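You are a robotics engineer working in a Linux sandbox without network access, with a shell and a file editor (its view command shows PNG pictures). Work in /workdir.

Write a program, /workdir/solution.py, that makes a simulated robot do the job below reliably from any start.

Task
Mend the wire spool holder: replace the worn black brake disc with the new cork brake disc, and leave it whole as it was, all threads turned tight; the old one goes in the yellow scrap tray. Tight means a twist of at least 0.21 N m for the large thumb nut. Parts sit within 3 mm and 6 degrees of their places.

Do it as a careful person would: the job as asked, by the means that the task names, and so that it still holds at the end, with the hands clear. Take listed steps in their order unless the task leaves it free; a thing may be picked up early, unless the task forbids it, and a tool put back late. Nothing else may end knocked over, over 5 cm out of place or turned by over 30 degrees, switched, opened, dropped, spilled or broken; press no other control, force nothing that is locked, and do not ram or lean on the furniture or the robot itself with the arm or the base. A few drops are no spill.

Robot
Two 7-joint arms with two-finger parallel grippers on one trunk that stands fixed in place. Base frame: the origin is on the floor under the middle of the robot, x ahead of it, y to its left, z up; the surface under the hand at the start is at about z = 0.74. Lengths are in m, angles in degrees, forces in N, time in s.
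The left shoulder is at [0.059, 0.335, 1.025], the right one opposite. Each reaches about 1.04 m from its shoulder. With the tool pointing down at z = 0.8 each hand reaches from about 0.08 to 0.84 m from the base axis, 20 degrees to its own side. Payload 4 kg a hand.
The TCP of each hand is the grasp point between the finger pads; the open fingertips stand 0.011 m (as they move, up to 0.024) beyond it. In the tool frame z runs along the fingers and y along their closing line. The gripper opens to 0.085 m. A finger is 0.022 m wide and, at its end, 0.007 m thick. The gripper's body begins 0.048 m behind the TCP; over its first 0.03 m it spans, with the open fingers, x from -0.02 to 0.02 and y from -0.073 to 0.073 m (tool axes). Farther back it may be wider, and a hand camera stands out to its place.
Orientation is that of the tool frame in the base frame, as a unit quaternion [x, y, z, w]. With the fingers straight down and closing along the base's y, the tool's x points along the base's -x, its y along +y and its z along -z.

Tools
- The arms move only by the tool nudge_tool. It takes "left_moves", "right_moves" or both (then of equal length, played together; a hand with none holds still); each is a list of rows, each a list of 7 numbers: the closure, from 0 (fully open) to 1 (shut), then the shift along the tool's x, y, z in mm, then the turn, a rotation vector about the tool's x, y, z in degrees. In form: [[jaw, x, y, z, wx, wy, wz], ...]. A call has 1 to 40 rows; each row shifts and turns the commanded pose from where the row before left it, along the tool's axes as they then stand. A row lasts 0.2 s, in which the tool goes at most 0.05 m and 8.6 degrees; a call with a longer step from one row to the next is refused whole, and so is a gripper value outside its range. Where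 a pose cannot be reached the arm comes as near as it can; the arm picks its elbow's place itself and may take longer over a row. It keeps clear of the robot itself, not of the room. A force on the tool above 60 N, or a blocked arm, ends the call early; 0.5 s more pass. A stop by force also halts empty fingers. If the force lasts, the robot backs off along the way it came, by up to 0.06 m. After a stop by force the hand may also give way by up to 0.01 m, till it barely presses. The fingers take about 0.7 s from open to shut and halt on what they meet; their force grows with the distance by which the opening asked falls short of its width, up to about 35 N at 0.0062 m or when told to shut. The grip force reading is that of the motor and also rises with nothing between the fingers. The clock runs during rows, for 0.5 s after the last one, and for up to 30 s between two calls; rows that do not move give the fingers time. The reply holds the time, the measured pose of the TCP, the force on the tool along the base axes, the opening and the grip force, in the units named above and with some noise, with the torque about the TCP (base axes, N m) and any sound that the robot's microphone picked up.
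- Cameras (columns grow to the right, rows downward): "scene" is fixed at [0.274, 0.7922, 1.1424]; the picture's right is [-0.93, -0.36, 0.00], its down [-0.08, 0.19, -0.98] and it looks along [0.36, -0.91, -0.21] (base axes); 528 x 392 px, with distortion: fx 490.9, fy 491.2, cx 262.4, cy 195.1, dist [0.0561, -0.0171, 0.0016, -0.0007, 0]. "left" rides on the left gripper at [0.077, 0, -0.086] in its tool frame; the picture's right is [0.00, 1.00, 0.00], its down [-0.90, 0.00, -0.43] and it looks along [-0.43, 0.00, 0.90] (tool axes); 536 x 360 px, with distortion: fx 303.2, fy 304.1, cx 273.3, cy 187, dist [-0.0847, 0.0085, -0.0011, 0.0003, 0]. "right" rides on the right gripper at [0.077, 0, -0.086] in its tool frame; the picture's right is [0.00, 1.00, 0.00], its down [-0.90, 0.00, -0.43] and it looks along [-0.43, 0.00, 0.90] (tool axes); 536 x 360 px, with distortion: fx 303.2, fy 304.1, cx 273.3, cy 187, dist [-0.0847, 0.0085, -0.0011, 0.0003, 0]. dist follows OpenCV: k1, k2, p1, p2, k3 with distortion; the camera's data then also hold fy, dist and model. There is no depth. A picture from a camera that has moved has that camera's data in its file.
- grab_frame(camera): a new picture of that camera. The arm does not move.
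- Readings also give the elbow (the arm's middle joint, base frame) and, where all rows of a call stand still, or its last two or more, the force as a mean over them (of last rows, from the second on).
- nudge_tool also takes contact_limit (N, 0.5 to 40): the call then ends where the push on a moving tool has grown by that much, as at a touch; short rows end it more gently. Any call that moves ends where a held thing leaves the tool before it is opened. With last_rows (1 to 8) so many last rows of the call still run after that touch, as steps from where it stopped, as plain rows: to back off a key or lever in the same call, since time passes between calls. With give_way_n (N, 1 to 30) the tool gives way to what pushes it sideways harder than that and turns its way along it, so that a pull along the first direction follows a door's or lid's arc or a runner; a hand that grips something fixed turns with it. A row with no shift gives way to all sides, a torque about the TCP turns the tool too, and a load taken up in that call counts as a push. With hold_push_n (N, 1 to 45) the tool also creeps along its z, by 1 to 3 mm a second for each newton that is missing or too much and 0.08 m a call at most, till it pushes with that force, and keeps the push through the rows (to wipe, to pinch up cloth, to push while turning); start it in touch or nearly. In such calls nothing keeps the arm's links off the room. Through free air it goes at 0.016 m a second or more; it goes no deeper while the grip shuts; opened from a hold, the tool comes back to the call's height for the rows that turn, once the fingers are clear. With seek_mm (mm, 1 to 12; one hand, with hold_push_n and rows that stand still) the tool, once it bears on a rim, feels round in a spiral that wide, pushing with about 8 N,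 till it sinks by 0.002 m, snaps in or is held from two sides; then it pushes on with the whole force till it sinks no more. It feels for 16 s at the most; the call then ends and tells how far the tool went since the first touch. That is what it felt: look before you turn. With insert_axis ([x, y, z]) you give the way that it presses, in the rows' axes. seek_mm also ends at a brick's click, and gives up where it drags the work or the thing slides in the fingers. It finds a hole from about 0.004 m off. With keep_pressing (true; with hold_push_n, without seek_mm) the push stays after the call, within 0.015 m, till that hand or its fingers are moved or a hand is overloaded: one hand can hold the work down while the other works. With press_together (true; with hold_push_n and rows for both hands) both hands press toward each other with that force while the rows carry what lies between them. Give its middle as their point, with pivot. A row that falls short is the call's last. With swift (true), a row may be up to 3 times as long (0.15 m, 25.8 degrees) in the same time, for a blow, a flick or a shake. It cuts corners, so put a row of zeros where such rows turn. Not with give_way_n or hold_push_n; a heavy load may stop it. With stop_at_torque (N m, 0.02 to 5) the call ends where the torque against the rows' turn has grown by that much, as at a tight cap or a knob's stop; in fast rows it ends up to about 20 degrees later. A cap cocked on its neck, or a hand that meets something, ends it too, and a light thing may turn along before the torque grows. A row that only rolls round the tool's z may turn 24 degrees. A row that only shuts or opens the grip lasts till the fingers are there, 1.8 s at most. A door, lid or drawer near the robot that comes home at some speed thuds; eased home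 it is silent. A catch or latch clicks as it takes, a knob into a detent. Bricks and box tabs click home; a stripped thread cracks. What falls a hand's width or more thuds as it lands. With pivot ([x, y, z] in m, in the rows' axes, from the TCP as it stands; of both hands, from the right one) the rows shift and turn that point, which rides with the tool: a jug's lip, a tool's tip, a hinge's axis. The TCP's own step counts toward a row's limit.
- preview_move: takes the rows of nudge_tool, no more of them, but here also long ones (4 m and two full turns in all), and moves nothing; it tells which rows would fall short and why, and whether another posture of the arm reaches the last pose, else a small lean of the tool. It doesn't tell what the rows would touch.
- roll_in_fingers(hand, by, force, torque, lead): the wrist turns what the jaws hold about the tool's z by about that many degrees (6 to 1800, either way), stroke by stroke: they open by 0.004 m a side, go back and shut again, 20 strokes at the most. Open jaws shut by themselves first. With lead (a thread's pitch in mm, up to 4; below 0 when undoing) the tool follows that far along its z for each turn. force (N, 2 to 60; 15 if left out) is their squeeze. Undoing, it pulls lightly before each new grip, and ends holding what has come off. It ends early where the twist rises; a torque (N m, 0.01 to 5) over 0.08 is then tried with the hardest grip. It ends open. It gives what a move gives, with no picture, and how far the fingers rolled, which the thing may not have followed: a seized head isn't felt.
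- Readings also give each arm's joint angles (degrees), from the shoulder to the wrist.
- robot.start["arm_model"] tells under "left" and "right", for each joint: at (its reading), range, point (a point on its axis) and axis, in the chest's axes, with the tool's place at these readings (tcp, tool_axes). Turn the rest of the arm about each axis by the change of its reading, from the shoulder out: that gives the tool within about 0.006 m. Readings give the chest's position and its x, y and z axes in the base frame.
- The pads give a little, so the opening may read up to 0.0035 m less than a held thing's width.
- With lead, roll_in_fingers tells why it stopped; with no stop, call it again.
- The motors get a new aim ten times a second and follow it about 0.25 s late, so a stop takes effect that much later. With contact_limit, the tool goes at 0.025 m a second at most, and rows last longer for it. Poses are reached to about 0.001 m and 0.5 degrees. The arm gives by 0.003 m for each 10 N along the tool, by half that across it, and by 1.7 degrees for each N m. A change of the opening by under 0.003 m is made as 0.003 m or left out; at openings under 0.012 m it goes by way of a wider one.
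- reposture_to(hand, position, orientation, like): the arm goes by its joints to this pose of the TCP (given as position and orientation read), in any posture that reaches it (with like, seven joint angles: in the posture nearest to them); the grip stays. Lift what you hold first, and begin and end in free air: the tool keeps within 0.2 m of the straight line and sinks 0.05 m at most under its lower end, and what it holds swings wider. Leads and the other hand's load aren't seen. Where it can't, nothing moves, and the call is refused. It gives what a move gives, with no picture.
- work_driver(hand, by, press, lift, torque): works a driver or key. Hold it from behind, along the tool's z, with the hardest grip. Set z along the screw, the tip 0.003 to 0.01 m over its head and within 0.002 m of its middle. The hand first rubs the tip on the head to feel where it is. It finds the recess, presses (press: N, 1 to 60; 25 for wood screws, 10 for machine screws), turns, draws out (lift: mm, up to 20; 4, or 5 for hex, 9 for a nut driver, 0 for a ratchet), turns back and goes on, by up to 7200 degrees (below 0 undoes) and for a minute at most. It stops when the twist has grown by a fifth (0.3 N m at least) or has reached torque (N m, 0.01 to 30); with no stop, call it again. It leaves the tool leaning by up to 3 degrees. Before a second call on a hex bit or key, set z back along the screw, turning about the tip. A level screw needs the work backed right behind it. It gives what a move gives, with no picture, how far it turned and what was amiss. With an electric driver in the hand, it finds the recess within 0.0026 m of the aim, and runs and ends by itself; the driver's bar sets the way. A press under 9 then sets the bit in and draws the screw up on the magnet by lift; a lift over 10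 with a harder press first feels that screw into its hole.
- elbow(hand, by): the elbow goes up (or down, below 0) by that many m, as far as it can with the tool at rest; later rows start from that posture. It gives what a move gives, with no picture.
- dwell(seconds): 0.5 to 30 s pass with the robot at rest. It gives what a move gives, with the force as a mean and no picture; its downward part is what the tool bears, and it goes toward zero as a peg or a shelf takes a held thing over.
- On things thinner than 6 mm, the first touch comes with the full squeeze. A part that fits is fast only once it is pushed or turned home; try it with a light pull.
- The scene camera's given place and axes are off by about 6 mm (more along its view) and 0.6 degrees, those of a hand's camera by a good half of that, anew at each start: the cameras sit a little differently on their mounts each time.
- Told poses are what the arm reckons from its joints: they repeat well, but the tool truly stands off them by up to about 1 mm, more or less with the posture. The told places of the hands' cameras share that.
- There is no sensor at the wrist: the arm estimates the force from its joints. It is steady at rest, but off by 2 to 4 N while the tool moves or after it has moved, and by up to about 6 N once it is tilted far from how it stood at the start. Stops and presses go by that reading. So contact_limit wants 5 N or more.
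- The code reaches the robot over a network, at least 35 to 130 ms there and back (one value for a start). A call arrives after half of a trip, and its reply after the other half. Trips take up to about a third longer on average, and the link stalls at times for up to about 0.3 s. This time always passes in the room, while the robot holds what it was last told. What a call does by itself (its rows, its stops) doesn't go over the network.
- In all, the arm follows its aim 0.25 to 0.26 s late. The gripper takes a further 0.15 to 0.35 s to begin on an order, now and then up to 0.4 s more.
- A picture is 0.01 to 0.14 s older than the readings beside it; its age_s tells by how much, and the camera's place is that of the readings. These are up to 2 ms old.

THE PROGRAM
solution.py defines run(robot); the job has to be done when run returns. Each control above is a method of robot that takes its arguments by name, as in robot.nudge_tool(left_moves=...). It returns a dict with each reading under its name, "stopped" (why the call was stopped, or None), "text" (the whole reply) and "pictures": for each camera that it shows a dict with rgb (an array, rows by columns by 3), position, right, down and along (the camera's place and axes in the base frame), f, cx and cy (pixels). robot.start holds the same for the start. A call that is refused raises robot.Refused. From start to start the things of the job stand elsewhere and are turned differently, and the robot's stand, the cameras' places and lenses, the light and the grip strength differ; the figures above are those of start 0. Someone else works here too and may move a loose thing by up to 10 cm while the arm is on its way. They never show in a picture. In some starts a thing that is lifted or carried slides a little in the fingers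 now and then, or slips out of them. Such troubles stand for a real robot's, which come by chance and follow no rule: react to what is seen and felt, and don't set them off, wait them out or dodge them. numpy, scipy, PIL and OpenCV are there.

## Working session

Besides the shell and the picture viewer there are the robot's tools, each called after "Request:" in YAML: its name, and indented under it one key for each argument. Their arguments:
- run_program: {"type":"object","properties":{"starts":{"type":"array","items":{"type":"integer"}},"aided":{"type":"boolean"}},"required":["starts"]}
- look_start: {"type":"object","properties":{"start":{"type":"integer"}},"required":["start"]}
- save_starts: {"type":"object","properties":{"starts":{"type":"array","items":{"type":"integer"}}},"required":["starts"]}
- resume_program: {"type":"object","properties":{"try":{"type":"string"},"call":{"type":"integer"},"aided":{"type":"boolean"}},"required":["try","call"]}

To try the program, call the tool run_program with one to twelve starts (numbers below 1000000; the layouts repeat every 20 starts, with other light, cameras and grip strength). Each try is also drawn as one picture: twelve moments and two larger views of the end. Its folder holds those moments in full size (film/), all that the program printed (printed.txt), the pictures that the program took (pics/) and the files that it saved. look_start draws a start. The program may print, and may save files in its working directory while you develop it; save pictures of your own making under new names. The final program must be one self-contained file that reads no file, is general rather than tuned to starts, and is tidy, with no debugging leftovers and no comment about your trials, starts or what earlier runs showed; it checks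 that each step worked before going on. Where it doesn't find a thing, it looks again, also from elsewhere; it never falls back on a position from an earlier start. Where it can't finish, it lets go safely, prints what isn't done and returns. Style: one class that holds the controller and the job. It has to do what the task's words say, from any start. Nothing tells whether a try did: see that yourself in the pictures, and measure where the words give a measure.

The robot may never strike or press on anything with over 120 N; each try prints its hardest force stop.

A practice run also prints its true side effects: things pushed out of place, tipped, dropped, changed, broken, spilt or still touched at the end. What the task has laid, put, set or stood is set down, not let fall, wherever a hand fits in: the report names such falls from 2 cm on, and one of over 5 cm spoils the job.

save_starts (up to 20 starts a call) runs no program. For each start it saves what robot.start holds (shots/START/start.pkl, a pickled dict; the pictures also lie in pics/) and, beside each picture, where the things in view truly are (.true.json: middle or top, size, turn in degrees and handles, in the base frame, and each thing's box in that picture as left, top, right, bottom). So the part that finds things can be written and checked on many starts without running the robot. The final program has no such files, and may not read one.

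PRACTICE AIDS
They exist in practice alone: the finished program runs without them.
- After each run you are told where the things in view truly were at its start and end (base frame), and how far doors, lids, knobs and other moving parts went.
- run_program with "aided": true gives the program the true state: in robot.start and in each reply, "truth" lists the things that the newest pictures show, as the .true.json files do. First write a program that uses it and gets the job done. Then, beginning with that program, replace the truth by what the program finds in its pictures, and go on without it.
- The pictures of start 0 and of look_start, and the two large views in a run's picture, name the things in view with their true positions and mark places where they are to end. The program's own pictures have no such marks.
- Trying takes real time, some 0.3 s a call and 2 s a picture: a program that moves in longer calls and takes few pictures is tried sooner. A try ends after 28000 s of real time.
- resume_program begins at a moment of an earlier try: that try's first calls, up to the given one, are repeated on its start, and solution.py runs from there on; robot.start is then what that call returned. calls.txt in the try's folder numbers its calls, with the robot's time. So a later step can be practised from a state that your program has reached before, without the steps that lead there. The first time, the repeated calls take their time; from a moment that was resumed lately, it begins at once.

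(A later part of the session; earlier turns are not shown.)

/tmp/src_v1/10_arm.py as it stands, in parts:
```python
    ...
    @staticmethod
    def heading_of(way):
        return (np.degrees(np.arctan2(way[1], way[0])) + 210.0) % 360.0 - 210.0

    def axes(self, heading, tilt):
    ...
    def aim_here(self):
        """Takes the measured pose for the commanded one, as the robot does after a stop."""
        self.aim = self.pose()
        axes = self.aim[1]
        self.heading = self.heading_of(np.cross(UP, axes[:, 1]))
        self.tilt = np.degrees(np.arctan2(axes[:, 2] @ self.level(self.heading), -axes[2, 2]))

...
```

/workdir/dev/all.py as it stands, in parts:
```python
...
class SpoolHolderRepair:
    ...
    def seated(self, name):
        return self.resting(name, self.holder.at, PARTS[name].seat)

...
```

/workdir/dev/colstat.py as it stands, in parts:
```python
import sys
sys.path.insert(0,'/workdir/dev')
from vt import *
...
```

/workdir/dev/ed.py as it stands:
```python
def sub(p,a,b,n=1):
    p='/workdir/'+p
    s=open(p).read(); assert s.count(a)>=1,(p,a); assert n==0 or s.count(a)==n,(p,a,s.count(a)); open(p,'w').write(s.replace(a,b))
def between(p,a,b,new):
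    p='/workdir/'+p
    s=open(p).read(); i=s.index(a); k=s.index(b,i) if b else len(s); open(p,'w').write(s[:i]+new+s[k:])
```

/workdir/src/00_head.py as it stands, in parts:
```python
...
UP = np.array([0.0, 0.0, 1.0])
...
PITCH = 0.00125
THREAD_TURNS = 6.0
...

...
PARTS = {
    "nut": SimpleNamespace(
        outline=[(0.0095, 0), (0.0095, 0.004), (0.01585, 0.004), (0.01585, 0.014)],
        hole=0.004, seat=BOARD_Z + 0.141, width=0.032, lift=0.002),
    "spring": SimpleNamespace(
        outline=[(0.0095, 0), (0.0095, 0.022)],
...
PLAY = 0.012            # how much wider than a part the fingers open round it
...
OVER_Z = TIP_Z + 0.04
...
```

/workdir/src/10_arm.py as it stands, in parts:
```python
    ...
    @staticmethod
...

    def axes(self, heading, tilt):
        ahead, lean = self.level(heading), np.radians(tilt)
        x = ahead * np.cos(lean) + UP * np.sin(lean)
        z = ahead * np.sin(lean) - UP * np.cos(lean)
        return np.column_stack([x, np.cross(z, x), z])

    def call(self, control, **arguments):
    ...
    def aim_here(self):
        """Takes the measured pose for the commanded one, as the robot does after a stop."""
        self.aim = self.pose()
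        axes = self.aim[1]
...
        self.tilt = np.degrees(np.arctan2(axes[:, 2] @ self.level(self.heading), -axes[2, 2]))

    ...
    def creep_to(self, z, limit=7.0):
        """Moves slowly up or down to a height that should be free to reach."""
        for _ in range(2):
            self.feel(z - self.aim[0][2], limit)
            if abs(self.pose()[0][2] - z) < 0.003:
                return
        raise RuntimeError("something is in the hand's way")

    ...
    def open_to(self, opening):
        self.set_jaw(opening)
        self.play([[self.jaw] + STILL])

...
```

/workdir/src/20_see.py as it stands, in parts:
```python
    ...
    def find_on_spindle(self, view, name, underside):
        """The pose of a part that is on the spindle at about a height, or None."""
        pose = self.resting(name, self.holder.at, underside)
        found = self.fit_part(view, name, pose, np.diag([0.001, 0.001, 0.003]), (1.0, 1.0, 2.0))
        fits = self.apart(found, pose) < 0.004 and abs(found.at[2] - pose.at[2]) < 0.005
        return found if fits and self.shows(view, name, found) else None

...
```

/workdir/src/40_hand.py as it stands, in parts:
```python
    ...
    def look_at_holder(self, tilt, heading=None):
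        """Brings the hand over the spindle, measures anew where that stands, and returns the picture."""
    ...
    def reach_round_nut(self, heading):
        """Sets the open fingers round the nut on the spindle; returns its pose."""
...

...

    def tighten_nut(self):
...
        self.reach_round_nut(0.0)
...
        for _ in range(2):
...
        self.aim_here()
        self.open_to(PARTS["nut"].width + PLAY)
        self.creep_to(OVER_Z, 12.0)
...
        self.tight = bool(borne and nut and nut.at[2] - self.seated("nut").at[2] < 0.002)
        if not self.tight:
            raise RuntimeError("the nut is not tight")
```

```bash
cd /workdir; python - <<'EOF'
import sys; sys.path.insert(0,'/workdir/dev')
from ed import *
between('src/00_head.py','TWISTS =','\n\n# Round','''TWISTS = (0.35, 0.30)       # N m, asked in turn until the nut bears one
LAST_TWIST = 0.45           # N m, asked after that, since the arm only estimates the twist''')
between('src/40_hand.py','    def tighten_nut',None,'''    def bears(self, twist, most):
        """Turns the nut on by at most so many degrees; returns whether the twist was reached."""
        reply = self.call("roll_in_fingers", hand="left", by=most, lead=1000 * PITCH, force=15, torque=twist)
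        return "rose to the torque" in (reply["stopped"] or "")

    def tighten_nut(self):
        """Turns the nut until it bears the twist, and sees that it is down on the stack."""
        self.reach_round_nut(0.0)
        borne = any(self.bears(twist, 720) for twist in TWISTS)
        for _ in range(2):
            self.bears(LAST_TWIST, 90)
        self.aim_here()
        self.open_to(PARTS["nut"].width + PLAY)
        self.creep_to(OVER_Z, 12.0)
        nut = self.find_on_spindle(self.look_at_holder(0.0, self.favoured), "nut", PARTS["nut"].seat)
        self.tight = bool(borne and nut and nut.at[2] - self.seated("nut").at[2] < 0.002)
        if not self.tight:
            raise RuntimeError("the nut is not tight")
''')
sub('src/10_arm.py','''    def heading_of(way):
        return (np.degrees(np.arctan2(way[1], way[0])) + 210.0) % 360.0 - 210.0
''','''    def heading_of(way, near=-30.0):
        return near + (np.degrees(np.arctan2(way[1], way[0])) - near + 180.0) % 360.0 - 180.0
''')
sub('src/10_arm.py','''self.heading_of(np.cross(UP, axes[:, 1]))''','''self.heading_of(np.cross(UP, axes[:, 1]), near=-30.0 - self.reading["left_joint angles"][6])''')
EOF
for s in 33 35; do grep -B14 -A32 "slipped" runs/018_start$s/log.txt | grep -v "LOOK\|fit_holder\|heading_for\|spindle_tip" | cut -c1-190 | awk '!/ \. /||NR<16'; echo; done
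```

```text
  143.0 #61     > thread_holds
  143.9 #62      . nudge_tool 2 contact_limit=6.0 [0.6568, 0.098, 0.9367] F [-0.1, 0.8, 1.0] w 0.0312 J [41, 59, 63, 48, -50, 92, -109] 
  143.9 #62     < thread_holds False  cpu 0.0
  143.9 #62     > lift_off
  145.1 #63      . nudge_tool 3 contact_limit=12.0 [0.6572, 0.0979, 0.947] F [-0.2, 0.2, 1.4] w 0.0312 J [41, 59, 63, 47, -50, 94, -110] 
  146.1 #65      < check_hold [-0.0002 -0.0004 -0.002 ] ERR [-0.2  0.3 -0.7] tilt 1 cpu 0.0
  150.0 #66     . nudge_tool 10 [0.6565, 0.0979, 0.9468] F [0.6, -0.9, -1.1] w 0.0312 J [6, 58, -51, 44, 41, 90, 51] 
  150.0 #66    > park 0
  150.0 #66     < free_spot (<at=[0.534 0.05  0.759] axis=[0. 0. 1.]>,-90)  cpu 0.1
  150.0 #66     > set_down [0.534 0.05  0.759] 0.752 -90 0
  150.0 #66      > travel [0.5336 0.0497 0.8292] -90 0
  150.9 #67       . nudge_tool 1 [0.6566, 0.0981, 0.9515] F [0.0, -1.2, -0.4] w 0.0312 J [6, 58, -51, 43, 41, 91, 51] 
  152.2 #68       . nudge_tool 4 [0.5473, 0.0557, 0.9519] F [-0.3, -0.1, 0.4] w 0.0 J [5, 48, -52, 69, 37, 80, 36] stopped in row 4 (left hand): the held thing left the tool; the commanded p
  152.2 #68      ! travel the nut slipped out of the fingers
  152.2 #68     ! set_down the nut slipped out of the fingers
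  152.2 #68    ! park the nut slipped out of the fingers
  152.2 #68    > recover
  154.4 #70     > go_home
  164.3 #77     < find_holder <at=[0.6565 0.0989 0.    ] yaw=-74.83 support=0.7725>  cpu 1.2
  164.3 #77     < find_tray <at=[ 0.641 -0.062  0.   ] yaw=-90 half=[0.059 0.048] area=2476> ERR [  -3.    3. -756.] tilt None cpu 0.0
  164.3 #77     < find_part cork disc <at=[0.6085 0.3696 0.756 ] axis=[0. 0. 1.] support=0.9286> ERR [-0.5  0.6  0. ] tilt 0 cpu 0.0
  164.3 #77    > find_fallen nut
  164.3 #77     > look_at_holder 55
  164.3 #77      > travel [0.6565 0.1096 0.95  ] -90 55
  173.5 #82     < look_at_holder view ERR [  -0.     0.8 -831. ] tilt 0 cpu 0.4
  173.5 #82     < find_on_spindle nut None  cpu 0.0
  173.5 #82     < find_on_spindle nut None  cpu 0.0
  173.5 #82     < find_on_spindle nut None  cpu 0.0
  173.5 #82     > look_round nut

  411.3 #256      . nudge_tool 1 [0.5839, 0.3213, 0.8648] F [-1.4, -3.0, -1.1] w 0.0662 J [-36, 58, -21, 77, -34, 74, 129] 
  415.3 #257      . nudge_tool 17 contact_limit=7.0 [0.5839, 0.3214, 0.7822] F [-1.5, 0.2, -0.6] w 0.0662 J [-35, 67, -20, 76, -33, 68, 134] 
  416.2 #258      . nudge_tool 2 [0.5835, 0.3223, 0.7831] F [-2.2, -1.3, -2.4] w 0.0662 J [-35, 67, -20, 76, -33, 68, 134] 
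  417.1 #259      . nudge_tool 2 [0.5836, 0.3222, 0.7831] F [-2.1, -1.3, -2.5] w 0.0662 J [-35, 67, -20, 76, -33, 68, 134] 
  418.1 #260      . nudge_tool 2 [0.5832, 0.3208, 0.7842] F [-2.3, -1.2, -2.8] w 0.0662 J [-35, 67, -20, 76, -33, 68, 134] 
  419.0 #261      . nudge_tool 2 [0.5826, 0.322, 0.7831] F [-1.0, -0.3, -1.9] w 0.0662 J [-36, 67, -20, 76, -33, 68, 134] 
  420.1 #263      < find_part spool <at=[0.583  0.3142 0.778 ] axis=[0. 0. 1.] support=0.8548> ERR [1.  2.2 0. ] tilt 0 cpu 0.1
  422.0 #264      . nudge_tool 1 [0.5828, 0.322, 0.7832] F [-0.5, 0.4, -2.0] w 0.0536 J [-35, 67, -20, 76, -33, 68, 134] 
  422.0 #264     < take True  cpu 0.4
  422.0 #264    > lower_onto_spindle -90 0.805
  422.0 #264     > travel [0.6397 0.0812 0.9612] -90 55
  423.9 #265      . nudge_tool 5 [0.5834, 0.3214, 0.9208] F [-3.1, 0.0, -3.9] w 0.0 J [-36, 54, -21, 75, -34, 78, 125] stopped in row 5 (left hand): the held thing left the tool; the command
  423.9 #265     ! travel the spool slipped out of the fingers
  423.9 #265    ! lower_onto_spindle the spool slipped out of the fingers
  423.9 #265   ! put_on the spool slipped out of the fingers
  423.9 #265   > recover
  427.2 #267    > go_home
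  435.5 #274    < find_holder <at=[0.6395 0.0719 0.    ] yaw=-95.99 support=0.6333>  cpu 0.7
  435.5 #274    < find_tray <at=[ 0.679 -0.12   0.   ] yaw=-90 half=[0.059 0.05 ] area=2504> ERR [  -1.    5. -756.] tilt None cpu 0.0
  435.5 #274    < find_part spring <at=[0.5587 0.2167 0.763 ] axis=[0. 0. 1.] support=0.54> ERR [0.7 0.7 0. ] tilt 0 cpu 0.0
  435.5 #274    < find_part worn disc <at=[ 0.6804 -0.1217  0.76  ] axis=[0. 0. 1.] support=0.8829> ERR [1.4 2.3 0. ] tilt 0 cpu 0.0
  435.5 #274    < find_part nut <at=[0.632  0.2196 0.759 ] axis=[0. 0. 1.] support=0.9518> ERR [1.  1.6 0. ] tilt 0 cpu 0.0
  435.5 #274    < find_part collar <at=[ 0.5573 -0.1155  0.759 ] axis=[0. 0. 1.] support=0.7355> ERR [1.3 2.5 0. ] tilt 0 cpu 0.0
  435.5 #274   > find_fallen spool
  435.5 #274    > look_at_holder 55
  435.5 #274     > travel [0.6395 0.0795 0.95  ] -90 55
  443.7 #279    < look_at_holder view ERR [   0.8    2.7 -831. ] tilt 0 cpu 0.2
  443.7 #279    < find_on_spindle spool None  cpu 0.1
```

```bash
cd /workdir; ls; ls src dev runs; wc -l src/*.py; cat dev/build.sh
```

```text
all.py
dev
pics
runs
shots
solution.py
src
start0
v
dev:
all.py
base.py
build.sh
cal.pkl
col.py
colplot.py
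colstat.py
devtail.py
e1.py
e2.py
e3.py
e4.py
e5.py
e6.py
e7.py
ed.py
hand.py
job1.py
js.py
mos.py
plan8.py
plan_test.py
pm.py
tail.py
top.py
twist.py
twist2.py
v1.py
v2.py
v3.py
v4.py
v5.py
vt.py

runs:
003_start0
004_start0
005_start0
006_start0
007_start7
008_start10
008_start14
008_start16
008_start17
008_start19
008_start2
008_start4
008_start6
008_start7
008_start8
009_start8
010_start1
010_start14
010_start16
010_start8
011_start1
012_start1
013_start21
013_start28
013_start34
013_start36
014_start21
015_start21
016_start21
017_start21
018_start20
018_start21
018_start27
018_start30
018_start31
018_start33
018_start35
018_start39
019_start31
020_start31
021_start31
022_start21

src:
00_head.py
10_arm.py
15_shapes.py
20_see.py
30_plan.py
40_hand.py
50_job.py
  120 src/00_head.py
  158 src/10_arm.py
  147 src/15_shapes.py
  316 src/20_see.py
  145 src/30_plan.py
  309 src/40_hand.py
  194 src/50_job.py
 1389 total
#!/bin/bash
cd /workdir
if [ "$1" = final ]; then cat src/*.py > solution.py; else cat src/*.py dev/devtail.py $2 > solution.py; fi
python -c "import ast,sys; ast.parse(open('solution.py').read())" && wc -l solution.py
```

```bash
cd /workdir; cat src/00_head.py src/10_arm.py
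```

```text
"""Replace the worn brake disc of a wire spool holder.

The left arm undoes the thumb nut, lays the parts of the stack out on the board, puts the worn disc
in the scrap tray, builds the stack up again on the cork disc and tightens the nut. All places come
from the left hand's camera, by fitting the known shapes to the edges in its pictures.

Lengths are in m and angles in degrees. The tool's orientation is a heading (where the camera's side
of the hand faces, about the base's z) and a tilt (how far the fingers lean that way from straight down).
"""
from contextlib import suppress
from types import SimpleNamespace

import cv2
import numpy as np
from scipy.spatial.transform import Rotation

UP = np.array([0.0, 0.0, 1.0])
FLAT = np.array([1.0, 1.0, 0.0])
SIDEWAYS = np.eye(3)[:2]

# The workplace.
BENCH_Z = 0.740
BOARD_Z = BENCH_Z + 0.012
TRAY_HALF = np.array([0.06, 0.05])
TRAY_FLOOR_Z = BOARD_Z + 0.004
TRAY_RIM_Z = BOARD_Z + 0.024
FOOT_HALF = np.array([0.0748, 0.0646])
FOOT_Z = BOARD_Z + 0.020
FOOT_BEVEL = 0.003
POST_AT = np.array([0.060, 0.050])
POST_Z = BOARD_Z + 0.115
SHOULDER_Z = BOARD_Z + 0.135
TIP_Z = BOARD_Z + 0.158
PITCH = 0.00125
THREAD_TURNS = 6.0
TWISTS = (0.35, 0.30)       # N m, asked in turn until the nut bears one
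LAST_TWIST = 0.45           # N m, asked after that, since the arm only estimates the twist

# Round things. outline: (radius, height) from the underside up; seat: the underside's height on the
# holder; width: what the fingers close on; lift: the least height of the fingers over the underside.
PARTS = {
    "nut": SimpleNamespace(
        outline=[(0.0095, 0), (0.0095, 0.004), (0.01585, 0.004), (0.01585, 0.014)],
        hole=0.004, seat=BOARD_Z + 0.141, width=0.032, lift=0.002),
    "spring": SimpleNamespace(
        outline=[(0.0095, 0), (0.0095, 0.022)],
        hole=0.0078, seat=BOARD_Z + 0.119, width=0.019, lift=0.002),
    "collar": SimpleNamespace(
        outline=[(0.0189, 0), (0.0189, 0.0085), (0.010, 0.014)],
        hole=0.0054, seat=BOARD_Z + 0.105, width=0.038, lift=0.001),
    "spool": SimpleNamespace(
        outline=[(0.0269, 0), (0.0269, 0.004), (0.025, 0.004), (0.025, 0.048), (0.0269, 0.048), (0.0269, 0.052)],
        hole=0.0054, seat=BOARD_Z + 0.053, width=0.054, lift=0.002),
    "plate": SimpleNamespace(
        outline=[(0.027, 0), (0.027, 0.009)],
        hole=0.0054, seat=BOARD_Z + 0.044, width=0.054, lift=0.001),
    "worn disc": SimpleNamespace(
        outline=[(0.0249, 0), (0.0249, 0.008)],
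        hole=0.0054, seat=BOARD_Z + 0.036, width=0.050, lift=0.001),
    "cork disc": SimpleNamespace(
        outline=[(0.0249, 0), (0.0249, 0.008)],
        hole=0.0054, seat=BOARD_Z + 0.036, width=0.050, lift=0.001),
    "spindle": SimpleNamespace(
        outline=[(0.018, 0), (0.018, 0.016), (0.005, 0.016), (0.005, 0.114),
                 (0.004, 0.115), (0.004, 0.137), (0.0029, 0.138)],
        hole=0, seat=FOOT_Z),
    "post": SimpleNamespace(outline=[(0.0025, 0), (0.0025, 0.075)], hole=0, seat=FOOT_Z),
}
MENDED = ["cork disc", "plate", "spool", "collar", "spring", "nut"]
ONE_WAY_UP = ("nut", "collar")

# Colours as log(red / green) and log(blue / green), less those of the board, and how much they vary.
BRASS = [(0.08, -0.52, 0.1), (-0.03, -0.35, 0.1), (-0.1, -0.18, 0.06)]      # from dull to gleaming
TINTS = {
    "board": [(0.0, 0.0, 0.05)], "bench": [(-0.33, 0.02, 0.08)], "foot": [(-0.17, 0.24, 0.06)],
    "tray": [(0.17, -0.98, 0.2)], "nut": BRASS, "spring": [(-0.05, 0.14, 0.06)],
    "collar": [(0.9, 0.1, 0.25)], "spool": [(-0.42, 0.69, 0.2)], "plate": BRASS,
    "worn disc": [(-0.04, 0.15, 0.07)], "cork disc": [(0.33, -0.45, 0.12)],
}
CELL = 0.002
GRID = np.stack(np.meshgrid(np.arange(0.15, 1.0, CELL), np.arange(-0.55, 0.8, CELL), [0.0]), -1)[:, :, 0]
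EDGE = 0.03             # the least contrast that counts as an edge
BORNE_OUT = 0.45        # the share of a shape's edges that a picture has to show

# The hand.
FULL_OPENING = 0.0855
PAD_HALF = 0.011
KNUCKLE = np.array([[x, y, z] for x in (-0.02, 0.02) for y, z in ((0.06, -0.065), (0.008, -0.08))])
PLAY = 0.012            # how much wider than a part the fingers open round it
SLANT = 55.0            # the tilt at which the spindle passes in front of the hand and its camera
TRAY_TILTS = (42.0, 35.0, 28.0)     # the tilts at which the fingers' links clear the tray's rim
TILTS = (-45.0, 65.0)   # the tilts at which the hand clears the board
HOME_HEADING = -90.0
STROKE = (-170.0, 110.0)
HOME_JOINTS = [0, 25, -25, 65, 10, 90, 150]
OVER_Z = TIP_Z + 0.04
LOOKOUT_Z = 1.09
LOOKOUTS = [(0.48, 0.18, -180.0, 0.0), (0.36, 0.05, -180.0, 0.0), (0.5, -0.05, -150.0, -10.0), (0.48, 0.45, -150.0, 0.0),
            (0.55, 0.3, -90.0, 25.0), (0.6, 0.1, -90.0, 10.0), (0.62, 0.12, 0.0, 35.0)]
STILL = [0.0] * 6
MOST_SETBACKS = 12


class SpoolHolderRepair:
    """The controller of the arms and the job. A step that does not work raises RuntimeError."""

    def __init__(self, robot):
        self.robot = robot
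        self.reading = dict(robot.start)
        self.aim = self.pose()
        self.heading, self.tilt, self.jaw = -180.0, 0.0, 0.0
        self.mount = np.zeros(6)        # how far the camera sits from its told place: shift and turn
        self.white = None               # the board's colour in this light
        self.holder = self.board = self.tray = None
        self.stack = ["worn disc"] + MENDED[1:]
        self.loose = {}                 # the parts off the spindle, as last seen
        self.fallen = set()             # those of them that may lie anywhere and any way up
        self.held = None                # the part in the fingers, in the tool's frame
        self.tight = False
        self.favoured = HOME_HEADING    # the heading to work at where there is a choice

    # ---------------------------------------------------------------- the arm

    @staticmethod
    def level(heading):
        return np.array([np.cos(np.radians(heading)), np.sin(np.radians(heading)), 0.0])

    @staticmethod
    def heading_of(way, near=-30.0):
        return near + (np.degrees(np.arctan2(way[1], way[0])) - near + 180.0) % 360.0 - 180.0

    def axes(self, heading, tilt):
        ahead, lean = self.level(heading), np.radians(tilt)
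        x = ahead * np.cos(lean) + UP * np.sin(lean)
        z = ahead * np.sin(lean) - UP * np.cos(lean)
        return np.column_stack([x, np.cross(z, x), z])

    def call(self, control, **arguments):
        try:
            reply = getattr(self.robot, control)(**arguments)
        except self.robot.Refused as refusal:
            raise RuntimeError(f"{control} was refused: {refusal}") from refusal
        self.reading.update(reply)
        if self.held and (self.opening < PARTS[self.held.name].width - 0.007 or "left the tool" in (reply.get("stopped") or "")):
            name, pose, self.held = self.held.name, self.in_hand(), None
            self.aim_here()
            self.miss(name, pose.at, f"the {name} slipped out of the fingers")
        return reply

    def pose(self, hand="left"):
        return (np.array(self.reading[hand + "_position"], float),
                Rotation.from_quat(self.reading[hand + "_orientation"]).as_matrix())

    @property
    def opening(self):
        return self.reading["left_gripper_width"]

    @staticmethod
    def rows_between(start, end, jaw):
        shift = end[0] - start[0]
        spin = Rotation.from_matrix(start[1].T @ end[1]).as_rotvec()
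        count = int(max(1, np.ceil(np.linalg.norm(shift) / 0.045), np.ceil(np.degrees(np.linalg.norm(spin)) / 8.0)))
        rows = []
        for i in range(count):
            now = start[1] @ Rotation.from_rotvec(spin * i / count).as_matrix()
            rows.append([float(v) for v in (jaw, *(now.T @ shift * 1000 / count), *np.degrees(spin / count))])
        return rows

    def play(self, rows, hand="left", **options):
        """Plays rows of any number; returns why they were stopped, or None."""
        for first in range(0, len(rows), 40):
            stopped = self.call("nudge_tool", **{hand + "_moves": rows[first:first + 40]}, **options)["stopped"]
            if stopped:
                return stopped
        return None

    def move(self, position, heading=None, tilt=None, step=0.035, **options):
        """Moves in a straight line; returns whether the tool got there."""
        heading = self.heading if heading is None else heading
        tilt = self.tilt if tilt is None else tilt
        start, position = self.aim[0], np.array(position, float)
        count = int(max(1, np.ceil(np.linalg.norm(position - start) / step),
                        np.ceil(np.hypot(heading - self.heading, tilt - self.tilt) / 7.5)))
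        rows, last = [], self.aim
        for share in np.arange(1, count + 1) / count:
            now = (start + share * (position - start),
                   self.axes(self.heading + share * (heading - self.heading), self.tilt + share * (tilt - self.tilt)))
            rows += self.rows_between(last, now, self.jaw)
            last = now
        stopped = self.play(rows, **options)
        self.aim, self.heading, self.tilt = last, heading, tilt
        if stopped or np.linalg.norm(self.pose()[0] - position) > 0.006 or self.askew() > 4.0:
            self.aim_here()
            return False
        return True

    def askew(self):
        return np.degrees(Rotation.from_matrix(self.pose()[1].T @ self.aim[1]).magnitude())

    def aim_here(self):
        """Takes the measured pose for the commanded one, as the robot does after a stop."""
        self.aim = self.pose()
        axes = self.aim[1]
        self.heading = self.heading_of(np.cross(UP, axes[:, 1]), near=-30.0 - self.reading["left_joint angles"][6])
        self.tilt = np.degrees(np.arctan2(axes[:, 2] @ self.level(self.heading), -axes[2, 2]))

    def settle(self, lever=(0.0, 0.0, 0.0)):
        """Corrects what the arm is short of its aim, judged at a point given in the tool's frame."""
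        goal = self.aim[0] + self.aim[1] @ lever
        for _ in range(4):
            position, axes = self.pose()
            short, askew = goal - position - axes @ lever, self.askew() > 0.7
            if np.linalg.norm(short * [1.0, 1.0, 0.6]) < 0.0004 and not askew:
                return
            end = self.aim if askew else (position + 0.8 * short, axes)
            if self.play(self.rows_between((position, axes), end, self.jaw) + [[self.jaw] + STILL]):
                self.aim_here()
                return

    def feel(self, rise, limit=7.0):
        """Moves slowly straight up or down until something pushes back; returns how far the tool went."""
        line, before = (self.aim, self.heading, self.tilt), self.pose()[0][2]
        if not self.move(self.aim[0] + rise * UP, step=0.005, contact_limit=limit):
            (start, axes), here = line[0], self.aim[0]
            if np.linalg.norm((here - start) * FLAT) < 0.003:
                self.aim, self.heading, self.tilt = (start * FLAT + here[2] * UP, axes), *line[1:]
        return abs(self.pose()[0][2] - before)

    def creep_to(self, z, limit=7.0):
        """Moves slowly up or down to a height that should be free to reach."""
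        for _ in range(2):
            self.feel(z - self.aim[0][2], limit)
            if abs(self.pose()[0][2] - z) < 0.003:
                return
        raise RuntimeError("something is in the hand's way")

    def set_jaw(self, opening):
        self.jaw = float(np.clip(1.0 - opening / FULL_OPENING, 0.0, 1.0))

    def open_to(self, opening):
        self.set_jaw(opening)
        self.play([[self.jaw] + STILL])

    def roll(self, heading, pitch=0.0):
        """Turns the upright tool quickly about its own axis, along a thread; returns by how much it turned."""
        before, count = self.heading, int(abs(heading - self.heading) / 23.0) + 1
        rise = pitch * (heading - before) / 360
        row = [self.jaw, 0.0, 0.0, float(-1000 * rise / count), 0.0, 0.0, float((before - heading) / count)]
        stopped = self.play([row] * count + [[self.jaw] + STILL])
        turned = self.aim[1] @ Rotation.from_euler("z", before - heading, degrees=True).as_matrix()
        self.aim, self.heading = (self.aim[0] + rise * UP, turned), heading
        if stopped or self.askew() > 4.0:
            self.aim_here()
        return abs(self.heading - before)

    def raise_elbow(self):
        """Keeps the elbow high, where it is clear of the bench and leaves the wrist its whole range."""
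        if abs(self.reading["left_joint angles"][2]) > 25.0:
            self.call("elbow", hand="left", by=0.3)

    def tangled(self):
        """Whether the shoulder or the wrist has turned over, which leaves its joints little range."""
        joints = self.reading["left_joint angles"]
        return min(joints[1], joints[5]) < 0 or max(abs(joints[0]), abs(joints[4])) > 110.0

    def go_home(self):
        """Rises over everything and goes to the first lookout, with an empty hand in the arm's plain posture."""
        x, y, heading, tilt = LOOKOUTS[0]
        if self.aim[0][2] < LOOKOUT_Z - 0.03:
            self.move(self.aim[0] * FLAT + max(self.aim[0][2], OVER_Z + 0.01) * UP)
            self.move([x, y, max(self.aim[0][2], OVER_Z + 0.01)], heading, tilt)
            self.move([x, y, LOOKOUT_Z])
        if not self.held:
            with suppress(RuntimeError):
                self.call("reposture_to", hand="left", position=[x, y, LOOKOUT_Z], like=HOME_JOINTS,
                          orientation=Rotation.from_matrix(self.axes(heading, tilt)).as_quat().tolist())
            self.aim_here()
        self.move([x, y, LOOKOUT_Z], heading, tilt)
```

```bash
cd /workdir; cat src/15_shapes.py src/30_plan.py
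```

```text
    # ---------------------------------------------------------------- shapes

    @staticmethod
    def height(name):
        return PARTS[name].outline[-1][1]

    @staticmethod
    def radius(name):
        return max(radius for radius, _ in PARTS[name].outline)

    def depth(self, name, axis):
        """How far a part reaches below its middle."""
        lean = np.hypot(axis[0], axis[1])
        return max(radius * lean - (height - self.height(name) / 2) * axis[2] for radius, height in PARTS[name].outline)

    def resting(self, name, place, floor, axis=UP):
        """The pose, a middle and an axis, of a part that rests on a floor."""
        return SimpleNamespace(at=place * FLAT + (floor + self.depth(name, axis)) * UP, axis=axis)

    def seated(self, name):
        return self.resting(name, self.holder.at, PARTS[name].seat)

    def in_hand(self):
        position, axes = self.pose()
        return SimpleNamespace(at=position + axes @ self.held.at, axis=axes @ self.held.axis)

    @staticmethod
    def apart(first, second):
        return np.linalg.norm((first.at - second.at) * FLAT)

    @staticmethod
    def lean(pose):
        return np.degrees(np.arccos(np.clip(pose.axis[2], -1.0, 1.0)))

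    def local(self, frame, points):
        ahead = self.level(frame.yaw)
        return (points - frame.at) @ np.column_stack([ahead, np.cross(UP, ahead)])

    def world(self, frame, spots):
        ahead = self.level(frame.yaw)
        return frame.at + np.asarray(spots) @ np.array([ahead, np.cross(UP, ahead)])

    def within(self, frame, half, point):
        return (np.abs(self.local(frame, point)) < half).all()

    def floor_at(self, point):
        for frame, half, z in ((self.holder, FOOT_HALF, FOOT_Z), (self.tray, TRAY_HALF, TRAY_FLOOR_Z),
                               (self.board, self.board.half, BOARD_Z)):
            if frame and self.within(frame, half, point):
                return z
        return BENCH_Z

    def behind_board(self, points):
        return self.local(self.board, points)[..., 1] - self.board.half[1]

    @staticmethod
    def circle(axis, count):
        """Unit vectors all round an axis."""
        first = np.cross(axis, [1.0, 0.0, 0.0] if abs(axis[0]) < 0.7 else [0.0, 1.0, 0.0])
        first /= np.linalg.norm(first)
        turns = np.linspace(0, 2 * np.pi, count, endpoint=False)[:, None]
        return np.cos(turns) * first + np.sin(turns) * np.cross(axis, first)

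    def part_points(self, name, pose):
        ring, middle = self.circle(pose.axis, 12), self.height(name) / 2
        return np.vstack([pose.at + (height - middle) * pose.axis + radius * ring for radius, height in PARTS[name].outline])

    @staticmethod
    def block(xs, ys, zs):
        return np.stack(np.meshgrid(xs, ys, zs), -1).reshape(-1, 3)

    @staticmethod
    def tip(opening):
        """How far the fingertips stand beyond the TCP."""
        return np.interp(opening, [0.018, 0.03, 0.04, 0.05, 0.06, 0.07, 0.085],
                         [0.0241, 0.0234, 0.0224, 0.0211, 0.019, 0.0163, 0.0111])

    def finger_points(self, opening):
        """Points over one finger and its links, in the tool's frame."""
        tip, half = self.tip(opening), opening / 2
        return np.vstack([
            self.block([-PAD_HALF, 0, PAD_HALF], [half, half + 0.008], tip - np.linspace(0, 0.036, 4)),
            *[self.block([-0.0135, 0, 0.0135], half + 0.013 + out, tip - 0.03 - out) for out in np.linspace(0, 0.018, 5)],
            self.block([-0.0195, 0, 0.0195], [half + 0.002, half + 0.013], [tip - 0.04, tip - 0.055])])

    def hand_points(self, opening):
        """Points over the fingers, the gripper, its camera and the wrist, in the tool's frame."""
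        finger, knuckle, ring = self.finger_points(opening), max(opening / 2 + 0.03, 0.06), self.circle(UP, 18)
        return np.vstack([
            finger, finger * [1, -1, 1],
            self.block([-0.02, 0, 0.02], np.linspace(-knuckle, knuckle, 11), np.linspace(-0.05, -0.096, 5)),
            self.block([-0.055, -0.04], np.linspace(-0.022, 0.022, 4), np.linspace(-0.085, -0.12, 4)),
            self.block([0.07, 0.085, 0.1], np.linspace(-0.022, 0.022, 4), [-0.085, -0.11]),
            self.block([0.06, 0.09], np.linspace(-0.045, 0.045, 7), [-0.15, -0.19]),
            *[radius * ring + z * UP for radius, z in np.linspace((0.039, -0.1), (0.052, -0.36), 14)]])

    def on_foot(self, holder):
        things = {name: self.resting(name, holder.at, PARTS[name].seat) for name in ["spindle"] + self.stack}
        things["post"] = self.resting("post", self.world(holder, POST_AT), FOOT_Z)
        return things

    def solids(self, skip=()):
        """The round things that can hide others, with their poses."""
        things = {name: pose for name, pose in self.loose.items() if name not in self.fallen}
        if self.holder:
            things.update(self.on_foot(self.holder))
        if self.held:
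            things[self.held.name] = self.in_hand()
        return {name: pose for name, pose in things.items() if name not in skip}

    def round_edges(self, name, pose, eye):
        """Points along the rims and the outline of a round thing, and the edges' directions there."""
        part, middle = PARTS[name], self.height(name) / 2
        points, ways = [], []
        for radius, height in part.outline + [(part.hole, 0), (part.hole, 2 * middle)] * (part.hole > 0):
            ring = self.circle(pose.axis, int(16 + 1500 * radius))
            points.append(pose.at + (height - middle) * pose.axis + radius * ring)
            ways.append(np.cross(pose.axis, ring))
        towards = eye - pose.at - ((eye - pose.at) @ pose.axis) * pose.axis
        distance = np.linalg.norm(towards) + 1e-9
        for (radius, low), (upper, high) in zip(part.outline, part.outline[1:]):
            if radius == upper and high - low > 0.012:
                heights = np.arange(low + 0.003, high - 0.002, 0.002)[:, None]
                cosine = min(radius / distance, 1.0)
                for sine in np.sqrt(1 - cosine ** 2) * np.array([1, -1]):
                    out = radius * (cosine * towards + sine * np.cross(pose.axis, towards)) / distance
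                    points.append(pose.at + (heights - middle) * pose.axis + out)
                    ways.append(np.tile(pose.axis, (len(heights), 1)))
        return np.vstack(points), np.vstack(ways)

    def box_edges(self, frame, half, top, eye):
        """The same for the outline of a flat box on the board."""
        corners = self.world(frame, half * [[1, 1], [-1, 1], [-1, -1], [1, -1], [1, 1]])
        shares, points, ways = np.linspace(0.07, 0.93, 30)[:, None], [], []
        for start, end in zip(corners, corners[1:]):
            way = (end - start) / np.linalg.norm(end - start)
            z = BOARD_Z if np.cross(way, UP) @ (eye - start) > 0 else top
            points.append(start + shares * (end - start) + z * UP)
            ways.append(np.tile(way, (len(shares), 1)))
        return np.vstack(points), np.vstack(ways)

    def holder_edges(self, holder, eye):
        """The same for the holder: its foot and all that stands on it."""
        edges = [self.box_edges(holder, FOOT_HALF, FOOT_Z - FOOT_BEVEL, eye)]
        edges += [self.round_edges(name, pose, eye) for name, pose in self.on_foot(holder).items()]
        return tuple(np.vstack(column) for column in zip(*edges))

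    # ---------------------------------------------------------------- room and reach

    def room(self, points, skip=()):
        """The least distance from the points to the things on the bench, each taken as solid from its top down."""
        def beside_box(frame, half):
            out = np.abs(self.local(frame, points)) - half
            return np.where(out.max(1) > 0, np.linalg.norm(np.maximum(out, 0), axis=1), out.max(1))

        def beside_post(place, radius):
            return np.linalg.norm((points - place)[:, :2], axis=1) - radius

        things = [(beside_box(self.holder, FOOT_HALF), FOOT_Z),
                  (beside_post(self.world(self.holder, POST_AT), 0.009), POST_Z)]
        if "stack" not in skip:
            things += [(beside_post(self.holder.at, 0.018), PARTS["cork disc"].seat),
                       (beside_post(self.holder.at, 0.005), TIP_Z)]
            things += [(beside_post(self.holder.at, self.radius(name)), PARTS[name].seat + self.height(name))
                       for name in self.stack]
        if self.tray:
            things.append((np.abs(beside_box(self.tray, TRAY_HALF - 0.0015)) - 0.0015, TRAY_RIM_Z))
        for name, pose in self.loose.items():
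            if name not in skip:
                shape = self.part_points(name, pose)
                things.append((beside_post(pose.at, np.linalg.norm((shape - pose.at)[:, :2], axis=1).max()),
                               shape[:, 2].max()))
        least = min(np.hypot(np.maximum(beside, 0), np.maximum(points[:, 2] - top, 0)).min() for beside, top in things)
        # The leaflet stands behind the board and leans away from it.
        return min(least, (0.025 + 0.33 * (points[:, 2] - BENCH_Z) - self.behind_board(points)).min())

    def strain(self, position, axes):
        """How near a pose is to the limits of the arm: 0 at ease, 1 or more out of reach."""
        model = self.robot.start["arm_model"]["left"]
        shoulder, elbow, wrist = np.array(model["point"])[[1, 3, 5]]
        upper, fore = np.linalg.norm(elbow - shoulder), np.linalg.norm(wrist - elbow)
        way = (position - np.linalg.norm(model["tcp"] - wrist) * axes[:, 2]
               - shoulder - np.array(self.reading["chest position"]))
        span = np.linalg.norm(way)
        far, near = (span - 0.58) / (upper + fore - 0.008 - 0.58), (0.38 - span) / 0.09
        if max(far, near) >= 1:
            return max(far, near)
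        way /= span
        along = (span ** 2 + fore ** 2 - upper ** 2) / (2 * span)
        above = UP - way[2] * way
        forearm = (along * way - np.sqrt(fore ** 2 - along ** 2) * above / np.linalg.norm(above)) / fore
        upper_arm = span * way - fore * forearm
        lean = np.degrees(np.arctan2(upper_arm @ self.level(self.heading_of(way)), upper_arm[2]))
        bend = np.degrees(np.arccos(np.clip(forearm @ axes[:, 2], -1.0, 1.0)))
        # The shoulder may turn over where the upper arm stands upright, and the wrist where it is straight.
        return max(0.0, far, near, (bend - 95.0) / 20.0, min((15.0 - lean) / 13.0, 0.95), min((40.0 - bend) / 30.0, 0.95))

    @staticmethod
    def tilt_for(name):
        return 0.0 if name == "nut" else SLANT

    def grasp_at(self, name, pose, heading, tilt):
        """Where the TCP stands to hold a part: the pads' ends round its middle, but over its underside."""
        part, axes = PARTS[name], self.axes(heading, tilt)
        below = PAD_HALF * (abs(axes[2, 0]) + abs(axes[2, 2]))
        rise = max(0.0, below + part.lift - self.depth(name, pose.axis))
        return pose.at + rise * UP - (self.tip(part.width) - PAD_HALF) * axes[:, 2]

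    def grasp_cost(self, name, pose, heading, tilt):
        position, axes = self.grasp_at(name, pose, heading, tilt), self.axes(heading, tilt)
        strain = max(self.strain(position, axes), self.strain(position + 0.06 * UP, axes))
        if strain >= 1:
            return np.inf
        skip = (name, "stack") if self.apart(pose, self.holder) < 0.005 else (name,)
        room = self.room(position + self.hand_points(PARTS[name].width + PLAY) @ axes.T, skip)
        if room < 0.0015:
            return np.inf
        turn = abs(heading - self.favoured) / 100
        return strain ** 2 + turn * (0.6 + turn) + 3 * max(0.0, 1 - room / 0.012) ** 2

    def best_grasp(self, name, pose, tilt, step=10.0):
        """The heading at which the hand best fits round a part, with its cost: infinite if none does."""
        cost, heading = min((self.grasp_cost(name, pose, heading, tilt), heading)
                            for heading in np.arange(-180.0, 91.0, step))
        return SimpleNamespace(cost=cost, heading=heading, tilt=tilt)

    def heading_for(self, name, pose, tilt):
        grasp = self.best_grasp(name, pose, tilt)
        if np.isinf(grasp.cost):
            raise RuntimeError(f"the hand does not fit round the {name}")
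        return grasp.heading

    def free_spot(self, name, tilt):
        """An upright pose on the bare board, near the holder and in no other thing's way, and the heading for it."""
        spots, choices = GRID[::12, ::12][self.board.bare[::12, ::12] > self.radius(name) + 0.02], []
        for spot in spots:
            pose = self.resting(name, spot, BOARD_Z)
            if self.apart(pose, self.holder) < 0.4 and self.floor_at(spot) == BOARD_Z:
                room = self.room(self.part_points(name, pose))
                if room > 0.02:
                    choices.append((4 * self.apart(pose, self.holder) + 40 * max(0.0, 0.05 - room), pose))
        least, best = np.inf, None
        for cost, pose in sorted(choices, key=lambda choice: choice[0]):
            if cost >= least:
                break
            grasps = [self.best_grasp(name, pose, each, 30.0) for each in dict.fromkeys((tilt, self.tilt_for(name)))]
            cost += sum(grasp.cost for grasp in grasps)
            if cost < least and self.leaves_way_to_cork(name, pose):
                least, best = cost, (pose, grasps[0].heading)
        if best is None:
            raise RuntimeError(f"there is no free place on the board for the {name}")
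        return best

    def leaves_way_to_cork(self, name, pose):
        cork = self.loose.get("cork disc")
        if cork is None:
            return True
        before = self.best_grasp("cork disc", cork, SLANT, 30.0)
        self.loose[name] = pose
        after = self.grasp_cost("cork disc", cork, before.heading, SLANT)
        del self.loose[name]
        return after <= before.cost + 0.2

    def travel(self, position, heading, tilt):
        """Goes up, across and down to a pose, as low as the things in between allow."""
        start, end = np.array([*self.aim[0], self.heading, self.tilt]), np.array([*position, heading, tilt])
        body = self.hand_points(max(self.opening, FULL_OPENING * (1 - self.jaw)))
        if self.held:
            body = np.vstack([body, self.part_points(self.held.name, self.held)])

        def stations(corners):
            return np.vstack([np.linspace(a, b, 2 + int(max(np.linalg.norm((b - a)[:2]) / 0.015, np.hypot(*(b - a)[3:]) / 5)))
                              for a, b in zip(corners, corners[1:])])

        def worst(corners):
            return max(self.strain(each[:3] * FLAT + OVER_Z * UP, self.axes(*each[3:])) for each in stations(corners))

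        # Turn on the way, or else before or after it.
        corners = min([start, end], [start, np.r_[start[:3], end[3:]], end], [start, np.r_[end[:3], start[3:]], end],
                      key=lambda each: max(worst(each), 0.9) + 0.02 * len(each))
        sweep = np.vstack([each[:3] * FLAT + body @ self.axes(*each[3:]).T for each in stations(corners)])
        z = max(min(start[2], end[2]), BOARD_Z + 0.02 - sweep[:, 2].min())
        sweep = sweep[sweep[:, 2] < 0.2]
        while z < TIP_Z + 0.1 and self.room(sweep + z * UP) < 0.01:
            z += 0.01
        legs = [np.r_[each[:2], z, each[3:]] for each in corners] + [end]
        for last, leg in zip([start] + legs, legs):
            if np.abs(leg - last).max() > 0.0002 and not self.move(leg[:3], *leg[3:]):
                raise RuntimeError("the arm did not get where it was sent")
            if np.linalg.norm((leg - last)[:2]) > 0.02 or np.abs(leg - last)[3:].max() > 10.0:
                self.raise_elbow()
```

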